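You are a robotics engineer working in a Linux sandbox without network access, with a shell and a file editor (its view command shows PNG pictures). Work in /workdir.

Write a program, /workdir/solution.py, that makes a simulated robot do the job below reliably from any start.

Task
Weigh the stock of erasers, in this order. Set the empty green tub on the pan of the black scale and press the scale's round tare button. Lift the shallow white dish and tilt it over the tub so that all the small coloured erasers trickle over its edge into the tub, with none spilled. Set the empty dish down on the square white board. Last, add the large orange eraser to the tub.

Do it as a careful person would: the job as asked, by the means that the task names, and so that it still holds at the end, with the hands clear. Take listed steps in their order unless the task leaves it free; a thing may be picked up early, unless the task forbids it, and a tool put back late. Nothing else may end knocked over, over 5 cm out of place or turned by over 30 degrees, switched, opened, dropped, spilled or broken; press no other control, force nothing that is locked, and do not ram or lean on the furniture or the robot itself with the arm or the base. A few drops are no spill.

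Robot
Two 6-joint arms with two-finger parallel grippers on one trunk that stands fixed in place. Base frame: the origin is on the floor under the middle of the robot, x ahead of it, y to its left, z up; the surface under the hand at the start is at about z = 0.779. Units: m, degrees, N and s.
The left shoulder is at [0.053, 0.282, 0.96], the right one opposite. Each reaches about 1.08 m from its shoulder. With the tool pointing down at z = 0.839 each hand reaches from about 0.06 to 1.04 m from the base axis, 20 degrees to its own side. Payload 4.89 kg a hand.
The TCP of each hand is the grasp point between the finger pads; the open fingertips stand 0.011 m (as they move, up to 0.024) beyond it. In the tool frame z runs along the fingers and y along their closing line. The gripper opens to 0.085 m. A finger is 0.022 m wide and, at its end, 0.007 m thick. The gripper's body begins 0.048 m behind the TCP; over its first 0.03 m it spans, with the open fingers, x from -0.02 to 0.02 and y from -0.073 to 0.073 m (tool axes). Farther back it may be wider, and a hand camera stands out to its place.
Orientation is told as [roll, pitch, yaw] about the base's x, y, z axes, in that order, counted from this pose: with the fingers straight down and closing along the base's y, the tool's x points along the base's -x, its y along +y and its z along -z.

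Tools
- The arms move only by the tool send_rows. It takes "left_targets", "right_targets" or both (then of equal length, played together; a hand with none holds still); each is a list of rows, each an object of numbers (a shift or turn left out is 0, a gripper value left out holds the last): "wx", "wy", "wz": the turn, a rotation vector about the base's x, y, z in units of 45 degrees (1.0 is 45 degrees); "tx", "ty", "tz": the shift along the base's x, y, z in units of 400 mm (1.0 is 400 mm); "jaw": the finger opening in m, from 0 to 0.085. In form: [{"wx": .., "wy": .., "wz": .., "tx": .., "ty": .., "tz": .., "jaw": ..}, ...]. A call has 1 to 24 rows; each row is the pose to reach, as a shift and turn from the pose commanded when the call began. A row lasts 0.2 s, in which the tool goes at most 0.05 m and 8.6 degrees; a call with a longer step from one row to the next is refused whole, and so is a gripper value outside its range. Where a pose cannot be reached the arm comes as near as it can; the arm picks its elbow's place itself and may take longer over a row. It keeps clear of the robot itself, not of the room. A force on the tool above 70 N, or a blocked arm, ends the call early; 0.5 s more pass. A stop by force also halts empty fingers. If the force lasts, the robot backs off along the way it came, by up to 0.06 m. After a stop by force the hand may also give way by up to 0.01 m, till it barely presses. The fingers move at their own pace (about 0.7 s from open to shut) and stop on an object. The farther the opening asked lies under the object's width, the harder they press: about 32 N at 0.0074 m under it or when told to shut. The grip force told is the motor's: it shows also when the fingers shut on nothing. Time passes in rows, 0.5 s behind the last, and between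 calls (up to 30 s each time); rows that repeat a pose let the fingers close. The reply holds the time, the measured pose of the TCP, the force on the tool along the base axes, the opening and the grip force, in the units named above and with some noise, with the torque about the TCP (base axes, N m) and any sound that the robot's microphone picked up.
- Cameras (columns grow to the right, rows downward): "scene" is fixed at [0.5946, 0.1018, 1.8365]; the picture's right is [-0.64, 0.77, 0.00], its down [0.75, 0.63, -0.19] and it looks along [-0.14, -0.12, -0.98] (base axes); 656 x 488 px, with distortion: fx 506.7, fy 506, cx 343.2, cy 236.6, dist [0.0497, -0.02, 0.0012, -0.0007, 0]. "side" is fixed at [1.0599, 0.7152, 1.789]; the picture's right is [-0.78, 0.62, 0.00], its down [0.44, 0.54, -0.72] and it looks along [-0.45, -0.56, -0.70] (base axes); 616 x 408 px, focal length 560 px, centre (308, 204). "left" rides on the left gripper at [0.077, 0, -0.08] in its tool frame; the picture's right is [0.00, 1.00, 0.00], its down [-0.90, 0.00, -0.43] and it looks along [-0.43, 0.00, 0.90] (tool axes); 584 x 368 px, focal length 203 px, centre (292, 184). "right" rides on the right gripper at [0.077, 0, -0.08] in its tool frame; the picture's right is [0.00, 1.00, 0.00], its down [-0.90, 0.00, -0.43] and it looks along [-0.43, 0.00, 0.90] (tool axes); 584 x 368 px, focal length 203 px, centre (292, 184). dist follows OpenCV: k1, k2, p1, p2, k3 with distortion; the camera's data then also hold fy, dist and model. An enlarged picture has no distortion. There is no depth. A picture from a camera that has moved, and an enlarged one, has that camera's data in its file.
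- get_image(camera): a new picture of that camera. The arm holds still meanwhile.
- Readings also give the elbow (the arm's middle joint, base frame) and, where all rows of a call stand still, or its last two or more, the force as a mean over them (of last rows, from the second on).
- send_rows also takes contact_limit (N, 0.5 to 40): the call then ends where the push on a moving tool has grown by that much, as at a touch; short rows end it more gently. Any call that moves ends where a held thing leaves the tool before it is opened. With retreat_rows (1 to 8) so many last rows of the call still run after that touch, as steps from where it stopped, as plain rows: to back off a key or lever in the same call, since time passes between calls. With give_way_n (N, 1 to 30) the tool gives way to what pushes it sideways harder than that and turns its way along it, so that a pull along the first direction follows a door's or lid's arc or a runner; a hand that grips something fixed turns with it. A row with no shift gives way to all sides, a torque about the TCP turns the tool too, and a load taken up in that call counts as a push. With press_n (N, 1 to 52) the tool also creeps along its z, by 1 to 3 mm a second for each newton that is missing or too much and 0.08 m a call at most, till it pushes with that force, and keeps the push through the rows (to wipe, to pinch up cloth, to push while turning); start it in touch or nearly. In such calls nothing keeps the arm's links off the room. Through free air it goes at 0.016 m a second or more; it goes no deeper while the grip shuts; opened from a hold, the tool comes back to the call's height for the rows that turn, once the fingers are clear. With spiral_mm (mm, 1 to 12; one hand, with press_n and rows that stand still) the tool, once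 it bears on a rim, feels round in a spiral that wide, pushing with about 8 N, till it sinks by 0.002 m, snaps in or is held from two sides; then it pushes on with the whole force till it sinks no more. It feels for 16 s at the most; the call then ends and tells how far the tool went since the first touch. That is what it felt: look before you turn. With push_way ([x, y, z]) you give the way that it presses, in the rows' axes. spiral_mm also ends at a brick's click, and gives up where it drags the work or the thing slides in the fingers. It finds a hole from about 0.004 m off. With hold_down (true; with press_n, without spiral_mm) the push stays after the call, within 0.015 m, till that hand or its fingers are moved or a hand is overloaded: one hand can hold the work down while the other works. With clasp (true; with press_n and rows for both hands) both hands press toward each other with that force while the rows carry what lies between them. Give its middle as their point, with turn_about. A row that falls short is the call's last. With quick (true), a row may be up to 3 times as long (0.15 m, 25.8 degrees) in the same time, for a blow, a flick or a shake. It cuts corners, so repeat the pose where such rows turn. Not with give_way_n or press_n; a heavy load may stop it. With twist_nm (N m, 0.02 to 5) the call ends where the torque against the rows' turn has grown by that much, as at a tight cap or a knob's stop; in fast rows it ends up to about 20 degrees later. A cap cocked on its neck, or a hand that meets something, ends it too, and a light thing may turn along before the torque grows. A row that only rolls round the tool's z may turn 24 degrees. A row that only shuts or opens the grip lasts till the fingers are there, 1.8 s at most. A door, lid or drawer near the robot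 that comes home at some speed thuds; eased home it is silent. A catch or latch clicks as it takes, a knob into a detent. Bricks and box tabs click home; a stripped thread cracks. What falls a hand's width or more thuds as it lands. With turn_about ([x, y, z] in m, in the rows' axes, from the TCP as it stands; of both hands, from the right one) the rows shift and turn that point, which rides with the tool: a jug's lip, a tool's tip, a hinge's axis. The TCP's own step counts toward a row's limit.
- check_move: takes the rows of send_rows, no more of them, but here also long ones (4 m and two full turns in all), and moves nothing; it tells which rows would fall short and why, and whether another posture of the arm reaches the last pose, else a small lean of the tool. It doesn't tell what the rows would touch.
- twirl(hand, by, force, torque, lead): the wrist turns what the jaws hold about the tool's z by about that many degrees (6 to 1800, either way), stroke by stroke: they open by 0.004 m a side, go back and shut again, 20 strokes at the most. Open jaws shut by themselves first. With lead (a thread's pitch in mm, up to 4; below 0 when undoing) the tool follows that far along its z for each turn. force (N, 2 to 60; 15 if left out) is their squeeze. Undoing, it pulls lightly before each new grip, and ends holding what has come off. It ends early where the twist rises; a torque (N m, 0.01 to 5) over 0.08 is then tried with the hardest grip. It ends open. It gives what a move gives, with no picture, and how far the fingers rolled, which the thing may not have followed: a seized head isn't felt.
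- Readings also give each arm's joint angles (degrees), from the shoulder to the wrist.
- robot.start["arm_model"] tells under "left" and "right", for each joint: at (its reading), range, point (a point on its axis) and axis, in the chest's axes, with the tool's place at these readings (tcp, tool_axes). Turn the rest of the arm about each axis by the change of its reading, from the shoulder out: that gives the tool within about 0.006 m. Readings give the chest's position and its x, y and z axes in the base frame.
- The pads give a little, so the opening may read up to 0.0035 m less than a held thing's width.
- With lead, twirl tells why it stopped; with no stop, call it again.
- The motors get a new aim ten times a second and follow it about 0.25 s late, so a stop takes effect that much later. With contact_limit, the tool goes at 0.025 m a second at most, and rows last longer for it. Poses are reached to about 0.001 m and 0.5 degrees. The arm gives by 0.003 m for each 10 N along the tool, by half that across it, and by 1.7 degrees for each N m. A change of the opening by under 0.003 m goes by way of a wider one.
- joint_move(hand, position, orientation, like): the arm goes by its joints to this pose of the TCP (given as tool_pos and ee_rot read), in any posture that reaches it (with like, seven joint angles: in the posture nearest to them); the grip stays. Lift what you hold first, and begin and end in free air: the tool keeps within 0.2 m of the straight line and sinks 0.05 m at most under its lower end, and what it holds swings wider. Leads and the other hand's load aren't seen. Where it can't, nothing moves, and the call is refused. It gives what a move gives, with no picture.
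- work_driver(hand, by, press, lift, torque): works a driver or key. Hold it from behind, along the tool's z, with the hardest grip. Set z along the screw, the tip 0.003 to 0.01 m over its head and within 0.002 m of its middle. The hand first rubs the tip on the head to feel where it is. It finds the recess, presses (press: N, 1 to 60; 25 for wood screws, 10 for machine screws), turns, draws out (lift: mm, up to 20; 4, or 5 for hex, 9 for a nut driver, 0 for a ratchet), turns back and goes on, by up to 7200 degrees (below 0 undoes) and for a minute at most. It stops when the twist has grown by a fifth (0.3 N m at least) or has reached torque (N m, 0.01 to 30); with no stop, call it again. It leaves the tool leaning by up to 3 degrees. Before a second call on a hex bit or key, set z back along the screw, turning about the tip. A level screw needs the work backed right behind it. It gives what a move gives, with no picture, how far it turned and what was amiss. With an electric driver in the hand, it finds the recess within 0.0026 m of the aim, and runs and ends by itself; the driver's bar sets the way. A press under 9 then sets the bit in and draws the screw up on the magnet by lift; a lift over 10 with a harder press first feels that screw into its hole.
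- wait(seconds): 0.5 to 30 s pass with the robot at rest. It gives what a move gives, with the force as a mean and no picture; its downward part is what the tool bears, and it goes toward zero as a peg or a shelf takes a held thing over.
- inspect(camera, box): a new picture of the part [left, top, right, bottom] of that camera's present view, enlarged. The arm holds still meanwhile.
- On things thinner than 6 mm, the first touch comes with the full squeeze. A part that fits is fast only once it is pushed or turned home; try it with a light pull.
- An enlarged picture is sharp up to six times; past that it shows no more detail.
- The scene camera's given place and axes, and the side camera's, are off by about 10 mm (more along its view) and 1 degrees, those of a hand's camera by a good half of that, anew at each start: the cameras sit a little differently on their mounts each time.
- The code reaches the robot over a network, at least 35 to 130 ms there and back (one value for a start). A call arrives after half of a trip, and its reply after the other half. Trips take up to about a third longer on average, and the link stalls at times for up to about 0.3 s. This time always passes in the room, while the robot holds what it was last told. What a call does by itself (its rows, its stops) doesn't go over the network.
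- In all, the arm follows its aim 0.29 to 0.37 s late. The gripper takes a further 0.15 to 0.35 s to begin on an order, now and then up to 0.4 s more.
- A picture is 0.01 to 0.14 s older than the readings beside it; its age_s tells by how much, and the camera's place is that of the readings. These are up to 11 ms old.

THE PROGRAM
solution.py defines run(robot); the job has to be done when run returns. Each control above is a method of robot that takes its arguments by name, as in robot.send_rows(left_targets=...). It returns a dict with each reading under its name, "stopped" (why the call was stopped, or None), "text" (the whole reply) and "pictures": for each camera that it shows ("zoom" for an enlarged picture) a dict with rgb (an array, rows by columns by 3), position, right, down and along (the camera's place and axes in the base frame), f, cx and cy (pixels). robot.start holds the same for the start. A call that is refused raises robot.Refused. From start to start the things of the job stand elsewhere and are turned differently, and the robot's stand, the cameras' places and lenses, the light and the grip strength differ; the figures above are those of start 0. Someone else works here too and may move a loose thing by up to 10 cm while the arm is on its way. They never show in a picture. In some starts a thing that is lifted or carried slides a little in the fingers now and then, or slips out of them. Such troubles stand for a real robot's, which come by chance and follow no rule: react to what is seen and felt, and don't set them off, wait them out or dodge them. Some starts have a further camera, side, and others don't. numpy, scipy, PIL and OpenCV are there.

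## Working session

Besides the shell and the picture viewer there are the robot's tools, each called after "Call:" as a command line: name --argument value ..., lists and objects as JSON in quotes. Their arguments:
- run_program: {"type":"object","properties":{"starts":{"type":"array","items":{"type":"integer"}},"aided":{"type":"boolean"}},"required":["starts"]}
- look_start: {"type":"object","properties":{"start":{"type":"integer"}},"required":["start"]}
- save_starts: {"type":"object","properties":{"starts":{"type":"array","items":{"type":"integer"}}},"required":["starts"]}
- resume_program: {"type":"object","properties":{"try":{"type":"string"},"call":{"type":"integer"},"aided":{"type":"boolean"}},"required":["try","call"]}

Start 0 reads:
clock: 0.0
left_tool_pos: [0.4951, 0.2633, 1.198]
left_ee_rot: [0.0, 0.0, 0.0]
left_force: [0.4, -0.6, -0.3]
left_torque: [0.0, 0.02, 0.03]
left_grip_width: 0.085
left_grip_force: 0.2
left_joint angles: [3.0, -6.1, 0.0, 87.7, 81.6, 90.0, 3.0]
left_elbow: [0.0129, 0.4158, 1.383]
right_tool_pos: [0.4535, -0.1394, 1.2107]
right_ee_rot: [0.0, -0.1, 0.0]
right_force: [-0.7, 0.3, 0.3]
right_torque: [-0.05, 0.01, 0.01]
right_grip_width: 0.0852
right_grip_force: 0.1
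right_joint angles: [19.4, -3.0, 0.0, 83.0, 80.1, 90.0, 19.4]
right_elbow: [0.0362, -0.4214, 1.3817]
chest position: [0.0, 0.0001, 0.9601]
chest axes: [[1.0, 0.0, 0.0], [0.0, 1.0, 0.0], [0.0, 0.0, 1.0]]
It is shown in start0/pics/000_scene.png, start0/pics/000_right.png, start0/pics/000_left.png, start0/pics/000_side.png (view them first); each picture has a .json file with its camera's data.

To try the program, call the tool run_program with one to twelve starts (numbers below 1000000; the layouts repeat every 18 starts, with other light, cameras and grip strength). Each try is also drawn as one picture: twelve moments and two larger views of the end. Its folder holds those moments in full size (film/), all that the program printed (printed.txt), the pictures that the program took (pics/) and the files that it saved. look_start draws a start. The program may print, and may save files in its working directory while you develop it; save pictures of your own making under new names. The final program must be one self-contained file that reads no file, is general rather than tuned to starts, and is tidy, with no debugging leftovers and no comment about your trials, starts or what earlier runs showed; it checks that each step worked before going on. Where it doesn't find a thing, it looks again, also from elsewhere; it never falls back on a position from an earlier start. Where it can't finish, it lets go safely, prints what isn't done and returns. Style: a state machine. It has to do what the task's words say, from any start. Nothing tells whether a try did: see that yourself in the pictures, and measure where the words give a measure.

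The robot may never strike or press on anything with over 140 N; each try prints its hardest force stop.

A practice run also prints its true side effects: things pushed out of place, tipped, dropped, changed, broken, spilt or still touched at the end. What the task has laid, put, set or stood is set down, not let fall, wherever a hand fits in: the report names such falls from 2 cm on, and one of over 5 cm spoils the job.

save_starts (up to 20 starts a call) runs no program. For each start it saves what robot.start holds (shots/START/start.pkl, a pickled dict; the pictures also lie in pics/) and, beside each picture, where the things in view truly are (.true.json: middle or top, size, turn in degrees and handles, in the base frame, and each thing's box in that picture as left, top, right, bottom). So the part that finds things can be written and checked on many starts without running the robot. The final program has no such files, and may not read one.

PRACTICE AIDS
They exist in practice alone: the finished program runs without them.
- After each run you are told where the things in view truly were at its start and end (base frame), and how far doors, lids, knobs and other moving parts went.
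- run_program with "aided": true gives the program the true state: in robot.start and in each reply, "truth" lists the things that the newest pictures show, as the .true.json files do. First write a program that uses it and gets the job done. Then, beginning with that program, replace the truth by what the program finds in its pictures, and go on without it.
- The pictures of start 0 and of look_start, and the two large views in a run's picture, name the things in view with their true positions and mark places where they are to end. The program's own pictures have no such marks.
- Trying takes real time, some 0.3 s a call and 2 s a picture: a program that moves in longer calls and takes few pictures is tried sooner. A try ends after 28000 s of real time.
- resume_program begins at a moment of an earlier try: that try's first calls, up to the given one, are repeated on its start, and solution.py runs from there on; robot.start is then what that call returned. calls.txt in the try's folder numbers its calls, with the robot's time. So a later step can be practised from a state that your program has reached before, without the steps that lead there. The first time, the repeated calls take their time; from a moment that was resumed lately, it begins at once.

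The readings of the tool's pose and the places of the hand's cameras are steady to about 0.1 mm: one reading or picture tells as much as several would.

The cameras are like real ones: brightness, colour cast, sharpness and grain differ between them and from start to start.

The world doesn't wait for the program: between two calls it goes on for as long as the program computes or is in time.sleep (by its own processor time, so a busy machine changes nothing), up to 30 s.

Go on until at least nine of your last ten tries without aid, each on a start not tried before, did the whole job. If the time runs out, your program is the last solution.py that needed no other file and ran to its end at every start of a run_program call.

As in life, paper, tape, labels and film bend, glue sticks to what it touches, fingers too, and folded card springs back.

```bash
cd /workdir; ls -laR . | head -50; cat start0/pics/*.json; nproc; free -g; python3 -V; pip list 2>/dev/null
```

```text
.:
total 16
drwxr-xr-x  4 agent agent 4096 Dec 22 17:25 .
drwxr-xr-x 22 root  root  4096 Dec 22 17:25 ..
drwxr-xr-x  2 agent agent 4096 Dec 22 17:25 pics
drwxr-xr-x  3 agent agent 4096 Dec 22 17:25 start0

./pics:
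total 8
drwxr-xr-x 2 agent agent 4096 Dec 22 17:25 .
drwxr-xr-x 4 agent agent 4096 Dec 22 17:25 ..

./start0:
total 12
drwxr-xr-x 3 agent agent 4096 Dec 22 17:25 .
drwxr-xr-x 4 agent agent 4096 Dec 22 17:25 ..
drwxr-xr-x 2 agent agent 4096 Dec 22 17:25 pics

./start0/pics:
total 1408
drwxr-xr-x 2 agent agent   4096 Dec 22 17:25 .
drwxr-xr-x 3 agent agent   4096 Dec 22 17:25 ..
-rw-r--r-- 1 agent agent    194 Jan  1  1970 000_left.json
-rw-r--r-- 1 agent agent 292897 Jan  1  1970 000_left.png
-rw-r--r-- 1 agent agent    193 Jan  1  1970 000_right.json
-rw-r--r-- 1 agent agent 306048 Jan  1  1970 000_right.png
-rw-r--r-- 1 agent agent    274 Jan  1  1970 000_scene.json
-rw-r--r-- 1 agent agent 437251 Jan  1  1970 000_scene.png
-rw-r--r-- 1 agent agent    197 Jan  1  1970 000_side.json
-rw-r--r-- 1 agent agent 375938 Jan  1  1970 000_side.png
{"position": [0.4181, 0.2625, 1.278], "right": [0.0011, 1.0, 0.0001], "down": [0.9025, -0.0011, 0.4306], "along": [0.4306, -0.0005, -0.9025], "f": 202.9, "cx": 292.0, "cy": 184.0, "age_s": 0.07}{"position": [0.3766, -0.14, 1.2902], "right": [0.001, 1.0, 0.0007], "down": [0.9018, -0.0012, 0.4321], "along": [0.4321, 0.0002, -0.9018], "f": 202.9, "cx": 292.0, "cy": 184.0, "age_s": 0.094}{"position": [0.5946, 0.1018, 1.8365], "right": [-0.642, 0.7667, 0.0], "down": [0.7533, 0.6308, -0.1862], "along": [-0.1427, -0.1195, -0.9825], "f": 506.7, "cx": 343.2, "cy": 236.6, "fy": 506.0, "dist": [0.0497, -0.02, 0.0012, -0.0007, 0], "model": "radial", "age_s": 0.087}{"position": [1.0599, 0.7152, 1.789], "right": [-0.7809, 0.6247, 0.0], "down": [0.4357, 0.5447, -0.7165], "along": [-0.4476, -0.5595, -0.6976], "f": 560.5, "cx": 308.0, "cy": 204.0, "age_s": 0.072}2
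               total        used        free      shared  buff/cache   available
Mem:               3           0           3           0           0           3
Swap:              0           0           0
Python 3.13.15
```

View /workdir/start0/pics/000_scene.png

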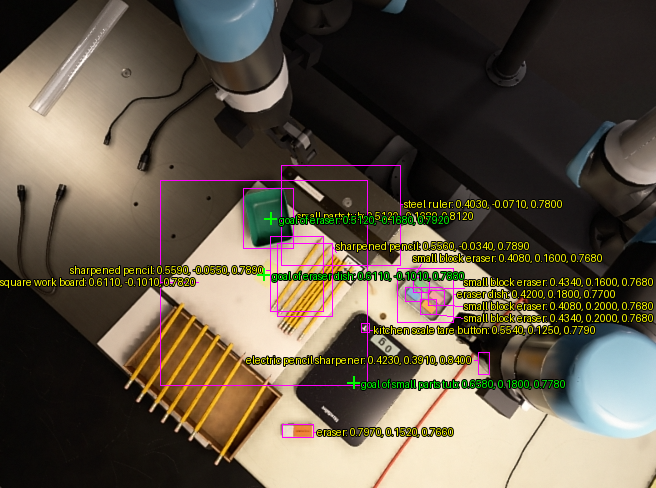

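View /workdir/start0/pics/000_right.png

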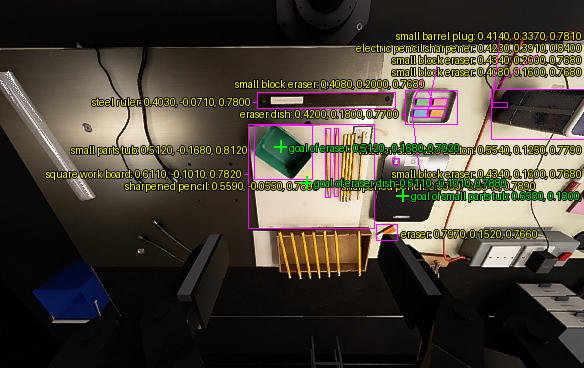

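View /workdir/start0/pics/000_left.png

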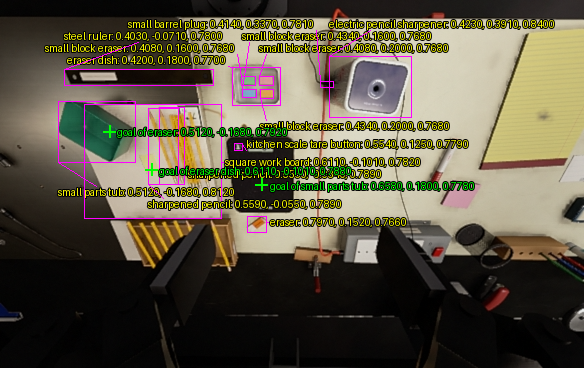

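View /workdir/start0/pics/000_side.png

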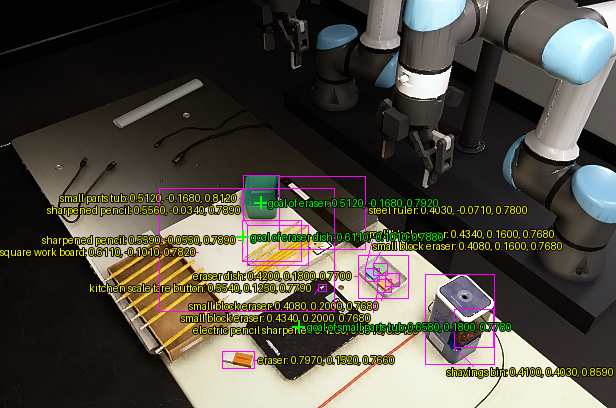

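Call:
save_starts --starts '[0,1,2,3,4,5,6,7,8,9,10,11,12,13,14,15,16,17]'

```text
shots/0: start.pkl, pics/000_scene.true.json, pics/000_right.true.json, pics/000_left.true.json, pics/000_side.true.json
shots/1: start.pkl, pics/000_scene.true.json, pics/000_right.true.json, pics/000_left.true.json, pics/000_side.true.json
shots/2: start.pkl, pics/000_scene.true.json, pics/000_right.true.json, pics/000_left.true.json, pics/000_side.true.json
shots/3: start.pkl, pics/000_scene.true.json, pics/000_right.true.json, pics/000_left.true.json, pics/000_side.true.json
shots/4: start.pkl, pics/000_scene.true.json, pics/000_right.true.json, pics/000_left.true.json, pics/000_side.true.json
shots/5: start.pkl, pics/000_scene.true.json, pics/000_right.true.json, pics/000_left.true.json, pics/000_side.true.json
shots/6: start.pkl, pics/000_scene.true.json, pics/000_right.true.json, pics/000_left.true.json, pics/000_side.true.json
shots/7: start.pkl, pics/000_scene.true.json, pics/000_right.true.json, pics/000_left.true.json, pics/000_side.true.json
shots/8: start.pkl, pics/000_scene.true.json, pics/000_right.true.json, pics/000_left.true.json, pics/000_side.true.json
shots/9: start.pkl, pics/000_scene.true.json, pics/000_right.true.json, pics/000_left.true.json, pics/000_side.true.json
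shots/10: start.pkl, pics/000_scene.true.json, pics/000_right.true.json, pics/000_left.true.json, pics/000_side.true.json
shots/11: start.pkl, pics/000_scene.true.json, pics/000_right.true.json, pics/000_left.true.json, pics/000_side.true.json
shots/12: start.pkl, pics/000_scene.true.json, pics/000_right.true.json, pics/000_left.true.json, pics/000_side.true.json
shots/13: start.pkl, pics/000_scene.true.json, pics/000_right.true.json, pics/000_left.true.json, pics/000_side.true.json
shots/14: start.pkl, pics/000_scene.true.json, pics/000_right.true.json, pics/000_left.true.json, pics/000_side.true.json
shots/15: start.pkl, pics/000_scene.true.json, pics/000_right.true.json, pics/000_left.true.json, pics/000_side.true.json
shots/16: start.pkl, pics/000_scene.true.json, pics/000_right.true.json, pics/000_left.true.json, pics/000_side.true.json
shots/17: start.pkl, pics/000_scene.true.json, pics/000_right.true.json, pics/000_left.true.json, pics/000_side.true.json
```

```bash
cd /workdir; ls shots/0 shots/0/pics; python3 -c "
import json,pickle
print(json.dumps(json.load(open('shots/0/pics/000_scene.true.json')),indent=0)[:6000].replace('\n',' '))
s=pickle.load(open('shots/0/start.pkl','rb'))
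for k,v in s.items():
    if k=='pictures':
        for c,p in v.items(): print(c,{a:(b if a!='rgb' else b.shape) for a,b in p.items()})
    else: print(k,':',v)
"; python3 -c "import cv2,scipy,numpy;print(cv2.__version__,scipy.__version__,numpy.__version__)"
```

```text
shots/0:
pics
start.pkl

shots/0/pics:
000_left.json
000_left.png
000_left.true.json
000_right.json
000_right.png
000_right.true.json
000_scene.json
000_scene.png
000_scene.true.json
000_side.json
000_side.png
000_side.true.json
{ "time_s": 0.0, "things": [ { "name": "small parts tub", "centre": [ 0.512, -0.168, 0.812 ], "size": [ 0.115, 0.085, 0.055 ], "yaw": 53.0, "tilt": 0, "foot_top_z": [ 0.785, 0.84 ], "box": [ 243, 188, 293, 248 ] }, { "name": "kitchen scale pan", "top": [ 0.658, 0.18, 0.778 ], "size": [ 0.146, 0.14 ], "yaw": -90.0 }, { "name": "kitchen scale tare button", "centre": [ 0.554, 0.125, 0.779 ], "handles": [ [ 0.554, 0.125, 0.781 ] ], "moves": "slides", "axis": [ 0.0, 0.0, -1.0 ], "now": -0.0, "shut_open": [ 0.0, 0.002 ], "box": [ 361, 323, 369, 332 ] }, { "name": "eraser dish", "centre": [ 0.42, 0.18, 0.77 ], "size": [ 0.1, 0.075, 0.02 ], "yaw": -90.0, "tilt": 0, "foot_top_z": [ 0.76, 0.78 ], "box": [ 397, 268, 453, 322 ] }, { "name": "small block eraser", "centre": [ 0.408, 0.2, 0.768 ], "size": [ 0.03, 0.017, 0.009 ], "yaw": -90.0, "tilt": 0, "foot_top_z": [ 0.764, 0.773 ], "box": [ 428, 290, 444, 305 ] }, { "name": "small block eraser", "centre": [ 0.408, 0.16, 0.768 ], "size": [ 0.03, 0.017, 0.009 ], "yaw": -90.0, "tilt": 0, "foot_top_z": [ 0.764, 0.773 ], "box": [ 413, 277, 429, 292 ] }, { "name": "small block eraser", "centre": [ 0.434, 0.2, 0.768 ], "size": [ 0.03, 0.017, 0.009 ], "yaw": -90.0, "tilt": 0, "foot_top_z": [ 0.764, 0.773 ], "box": [ 420, 299, 436, 314 ] }, { "name":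 "small block eraser", "centre": [ 0.434, 0.16, 0.768 ], "size": [ 0.03, 0.017, 0.009 ], "yaw": -90.0, "tilt": 0, "foot_top_z": [ 0.764, 0.773 ], "box": [ 405, 287, 421, 301 ] }, { "name": "square work board", "centre": [ 0.611, -0.101, 0.782 ], "size": [ 0.305, 0.305, 0.006 ], "yaw": -89.0, "tilt": 0, "foot_top_z": [ 0.779, 0.785 ], "box": [ 160, 180, 367, 385 ] }, { "name": "eraser", "centre": [ 0.797, 0.152, 0.766 ], "size": [ 0.062, 0.022, 0.012 ], "yaw": -51.0, "tilt": 0, "foot_top_z": [ 0.76, 0.772 ], "box": [ 282, 424, 313, 437 ] }, { "name": "shavings bin", "centre": [ 0.41, 0.403, 0.859 ], "size": [ 0.062, 0.072, 0.095 ], "yaw": -96.0, "tilt": 0, "foot_top_z": [ 0.812, 0.907 ], "handles": [ [ 0.379, 0.407, 0.816 ] ] }, { "name": "electric pencil sharpener", "centre": [ 0.423, 0.391, 0.84 ], "size": [ 0.09, 0.078, 0.16 ], "yaw": -96.0, "tilt": 0, "foot_top_z": [ 0.76, 0.92 ], "box": [ 478, 352, 489, 374 ] }, { "name": "small barrel plug", "centre": [ 0.414, 0.337, 0.781 ], "size": [ 0.01, 0.009, 0.037 ], "yaw": -6.0, "tilt": 90, "foot_top_z": [ 0.776, 0.786 ] }, { "name": "steel ruler", "centre": [ 0.403, -0.071, 0.78 ], "size": [ 0.314, 0.029, 0.001 ], "yaw": -90.0, "tilt": 0, "foot_top_z": [ 0.779, 0.78 ], "box": [ 281, 165, 400, 265 ] }, { "name": "sharpened pencil", "centre": [ 0.559, -0.055, 0.789 ], "size": [ 0.19, 0.008, 0.007 ], "yaw": -174.0, "tilt": 180, "foot_top_z": [ 0.785, 0.792 ], "box": [ 270, 236, 323, 311 ] }, { "name": "sharpened pencil", "centre": [ 0.556, -0.034, 0.789 ], "size": [ 0.19, 0.008, 0.007 ], "yaw": -176.0, "tilt": 60, "foot_top_z": [ 0.783, 0.794 ], "box": [ 277, 243, 332, 316 ] } ] }
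stopped : None
text : clock: 0.0
left_tool_pos: [0.4951, 0.2633, 1.198]
left_ee_rot: [0.0, 0.0, 0.0]
left_force: [0.4, -0.6, -0.3]
left_torque: [0.0, 0.02, 0.03]
left_grip_width: 0.085
left_grip_force: 0.2
left_joint angles: [3.0, -6.1, 0.0, 87.7, 81.6, 90.0, 3.0]
left_elbow: [0.0129, 0.4158, 1.383]
right_tool_pos: [0.4535, -0.1394, 1.2107]
right_ee_rot: [0.0, -0.1, 0.0]
right_force: [-0.7, 0.3, 0.3]
right_torque: [-0.05, 0.01, 0.01]
right_grip_width: 0.0852
right_grip_force: 0.1
right_joint angles: [19.4, -3.0, 0.0, 83.0, 80.1, 90.0, 19.4]
right_elbow: [0.0362, -0.4214, 1.3817]
chest position: [0.0, 0.0001, 0.9601]
chest axes: [[1.0, 0.0, 0.0], [0.0, 1.0, 0.0], [0.0, 0.0, 1.0]]
clock : 0.0
left_tool_pos : [0.4951, 0.2633, 1.198]
left_ee_rot : [0.0, 0.0, 0.0]
left_force : [0.4, -0.6, -0.3]
left_torque : [0.0, 0.02, 0.03]
left_grip_width : 0.085
left_grip_force : 0.2
left_joint angles : [3.0, -6.1, 0.0, 87.7, 81.6, 90.0, 3.0]
left_elbow : [0.0129, 0.4158, 1.383]
right_tool_pos : [0.4535, -0.1394, 1.2107]
right_ee_rot : [0.0, -0.1, 0.0]
right_force : [-0.7, 0.3, 0.3]
right_torque : [-0.05, 0.01, 0.01]
right_grip_width : 0.0852
right_grip_force : 0.1
right_joint angles : [19.4, -3.0, 0.0, 83.0, 80.1, 90.0, 19.4]
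right_elbow : [0.0362, -0.4214, 1.3817]
chest position : [0.0, 0.0001, 0.9601]
chest axes : [[1.0, 0.0, 0.0], [0.0, 1.0, 0.0], [0.0, 0.0, 1.0]]
scene {'position': array([0.5946, 0.1018, 1.8365]), 'right': array([-0.642 ,  0.7667,  0.    ]), 'down': array([ 0.7533,  0.6308, -0.1862]), 'along': array([-0.1427, -0.1195, -0.9825]), 'f': 506.7, 'cx': 343.2, 'cy': 236.6, 'fy': 506.0, 'dist': array([ 0.0497, -0.02  ,  0.0012, -0.0007,  0.    ]), 'model': 'radial', 'age_s': 0.087, 'rgb': (488, 656, 3)}
right {'position': array([ 0.3766, -0.14  ,  1.2902]), 'right': array([1.e-03, 1.e+00, 7.e-04]), 'down': array([ 0.9018, -0.0012,  0.4321]), 'along': array([ 4.321e-01,  2.000e-04, -9.018e-01]), 'f': 202.9, 'cx': 292.0, 'cy': 184.0, 'age_s': 0.094, 'rgb': (368, 584, 3)}
left {'position': array([0.4181, 0.2625, 1.278 ]), 'right': array([1.1e-03, 1.0e+00, 1.0e-04]), 'down': array([ 0.9025, -0.0011,  0.4306]), 'along': array([ 4.306e-01, -5.000e-04, -9.025e-01]), 'f': 202.9, 'cx': 292.0, 'cy': 184.0, 'age_s': 0.07, 'rgb': (368, 584, 3)}
side {'position': array([1.0599, 0.7152, 1.789 ]), 'right': array([-0.7809,  0.6247,  0.    ]), 'down': array([ 0.4357,  0.5447, -0.7165]), 'along': array([-0.4476, -0.5595, -0.6976]), 'f': 560.5, 'cx': 308.0, 'cy': 204.0, 'age_s': 0.072, 'rgb': (408, 616, 3)}
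arm_model : {'left': {'at': [2.98, -6.11, 0.0, 87.68, 81.57, 90.0, 2.98], 'range': [[-170.0, 170.0], [-95.0, 112.0], [0.0, 0.0], [2.0, 164.0], [-66.0, 273.0], [-170.0, 170.0], [-175.0, 175.0]], 'point': [[0.06, 0.42, 0.0], [0.0528, 0.2822, 0.0], [0.0528, 0.2822, 0.0], [0.0144, 0.4154, 0.4226], [0.4017, 0.3952, 0.4801], [0.3951, 0.2684, 0.4801], [0.4949, 0.2632, 0.3801]], 'axis': [[0.0, 0.0, -1.0], [0.052, 0.9986, 0.0], [0.0, 0.0, 0.0], [0.052, 0.9986, 0.0], [-0.052, -0.9986, 0.0], [0.9986, -0.052, 0.0], [0.0, 0.0, 1.0]], 'slides': [False, False, False, False, False, False, False], 'tcp': [0.4949, 0.2632, 0.238], 'tool_axes': [[-1.0, 0.0, 0.0], [0.0, 1.0, 0.0], [0.0, 0.0, -1.0]]}, 'right': {'at': [19.4, -2.97, 0.0, 82.95, 80.06, 90.01, 19.39], 'range': [[-170.0, 170.0], [-95.0, 112.0], [0.0, 0.0], [2.0, 164.0], [-66.0, 273.0], [-170.0, 170.0], [-175.0, 175.0]], 'point': [[0.06, -0.42, 0.0], [0.0142, -0.2898, 0.0], [0.0142, -0.2898, 0.0], [0.0369, -0.4207, 0.4244], [0.4011, -0.2925, 0.4926], [0.3589, -0.1727, 0.4926], [0.4533, -0.1395, 0.3927]], 'axis': [[0.0, 0.0, 1.0], [-0.3321, 0.9432, 0.0], [0.0, 0.0, 0.0], [-0.3321, 0.9432, 0.0], [0.3321, -0.9432, 0.0], [-0.9432, -0.3321, -0.0013], [0.0013, 0.0003, -1.0]], 'slides': [False, False, False, False, False, False, False], 'tcp': [0.4535, -0.1394, 0.2507], 'tool_axes': [[-1.0, -0.0002, -0.0013], [-0.0002, 1.0, 0.0003], [0.0013, 0.0003, -1.0]]}}
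4.12.0 1.16.1 2.3.5
```

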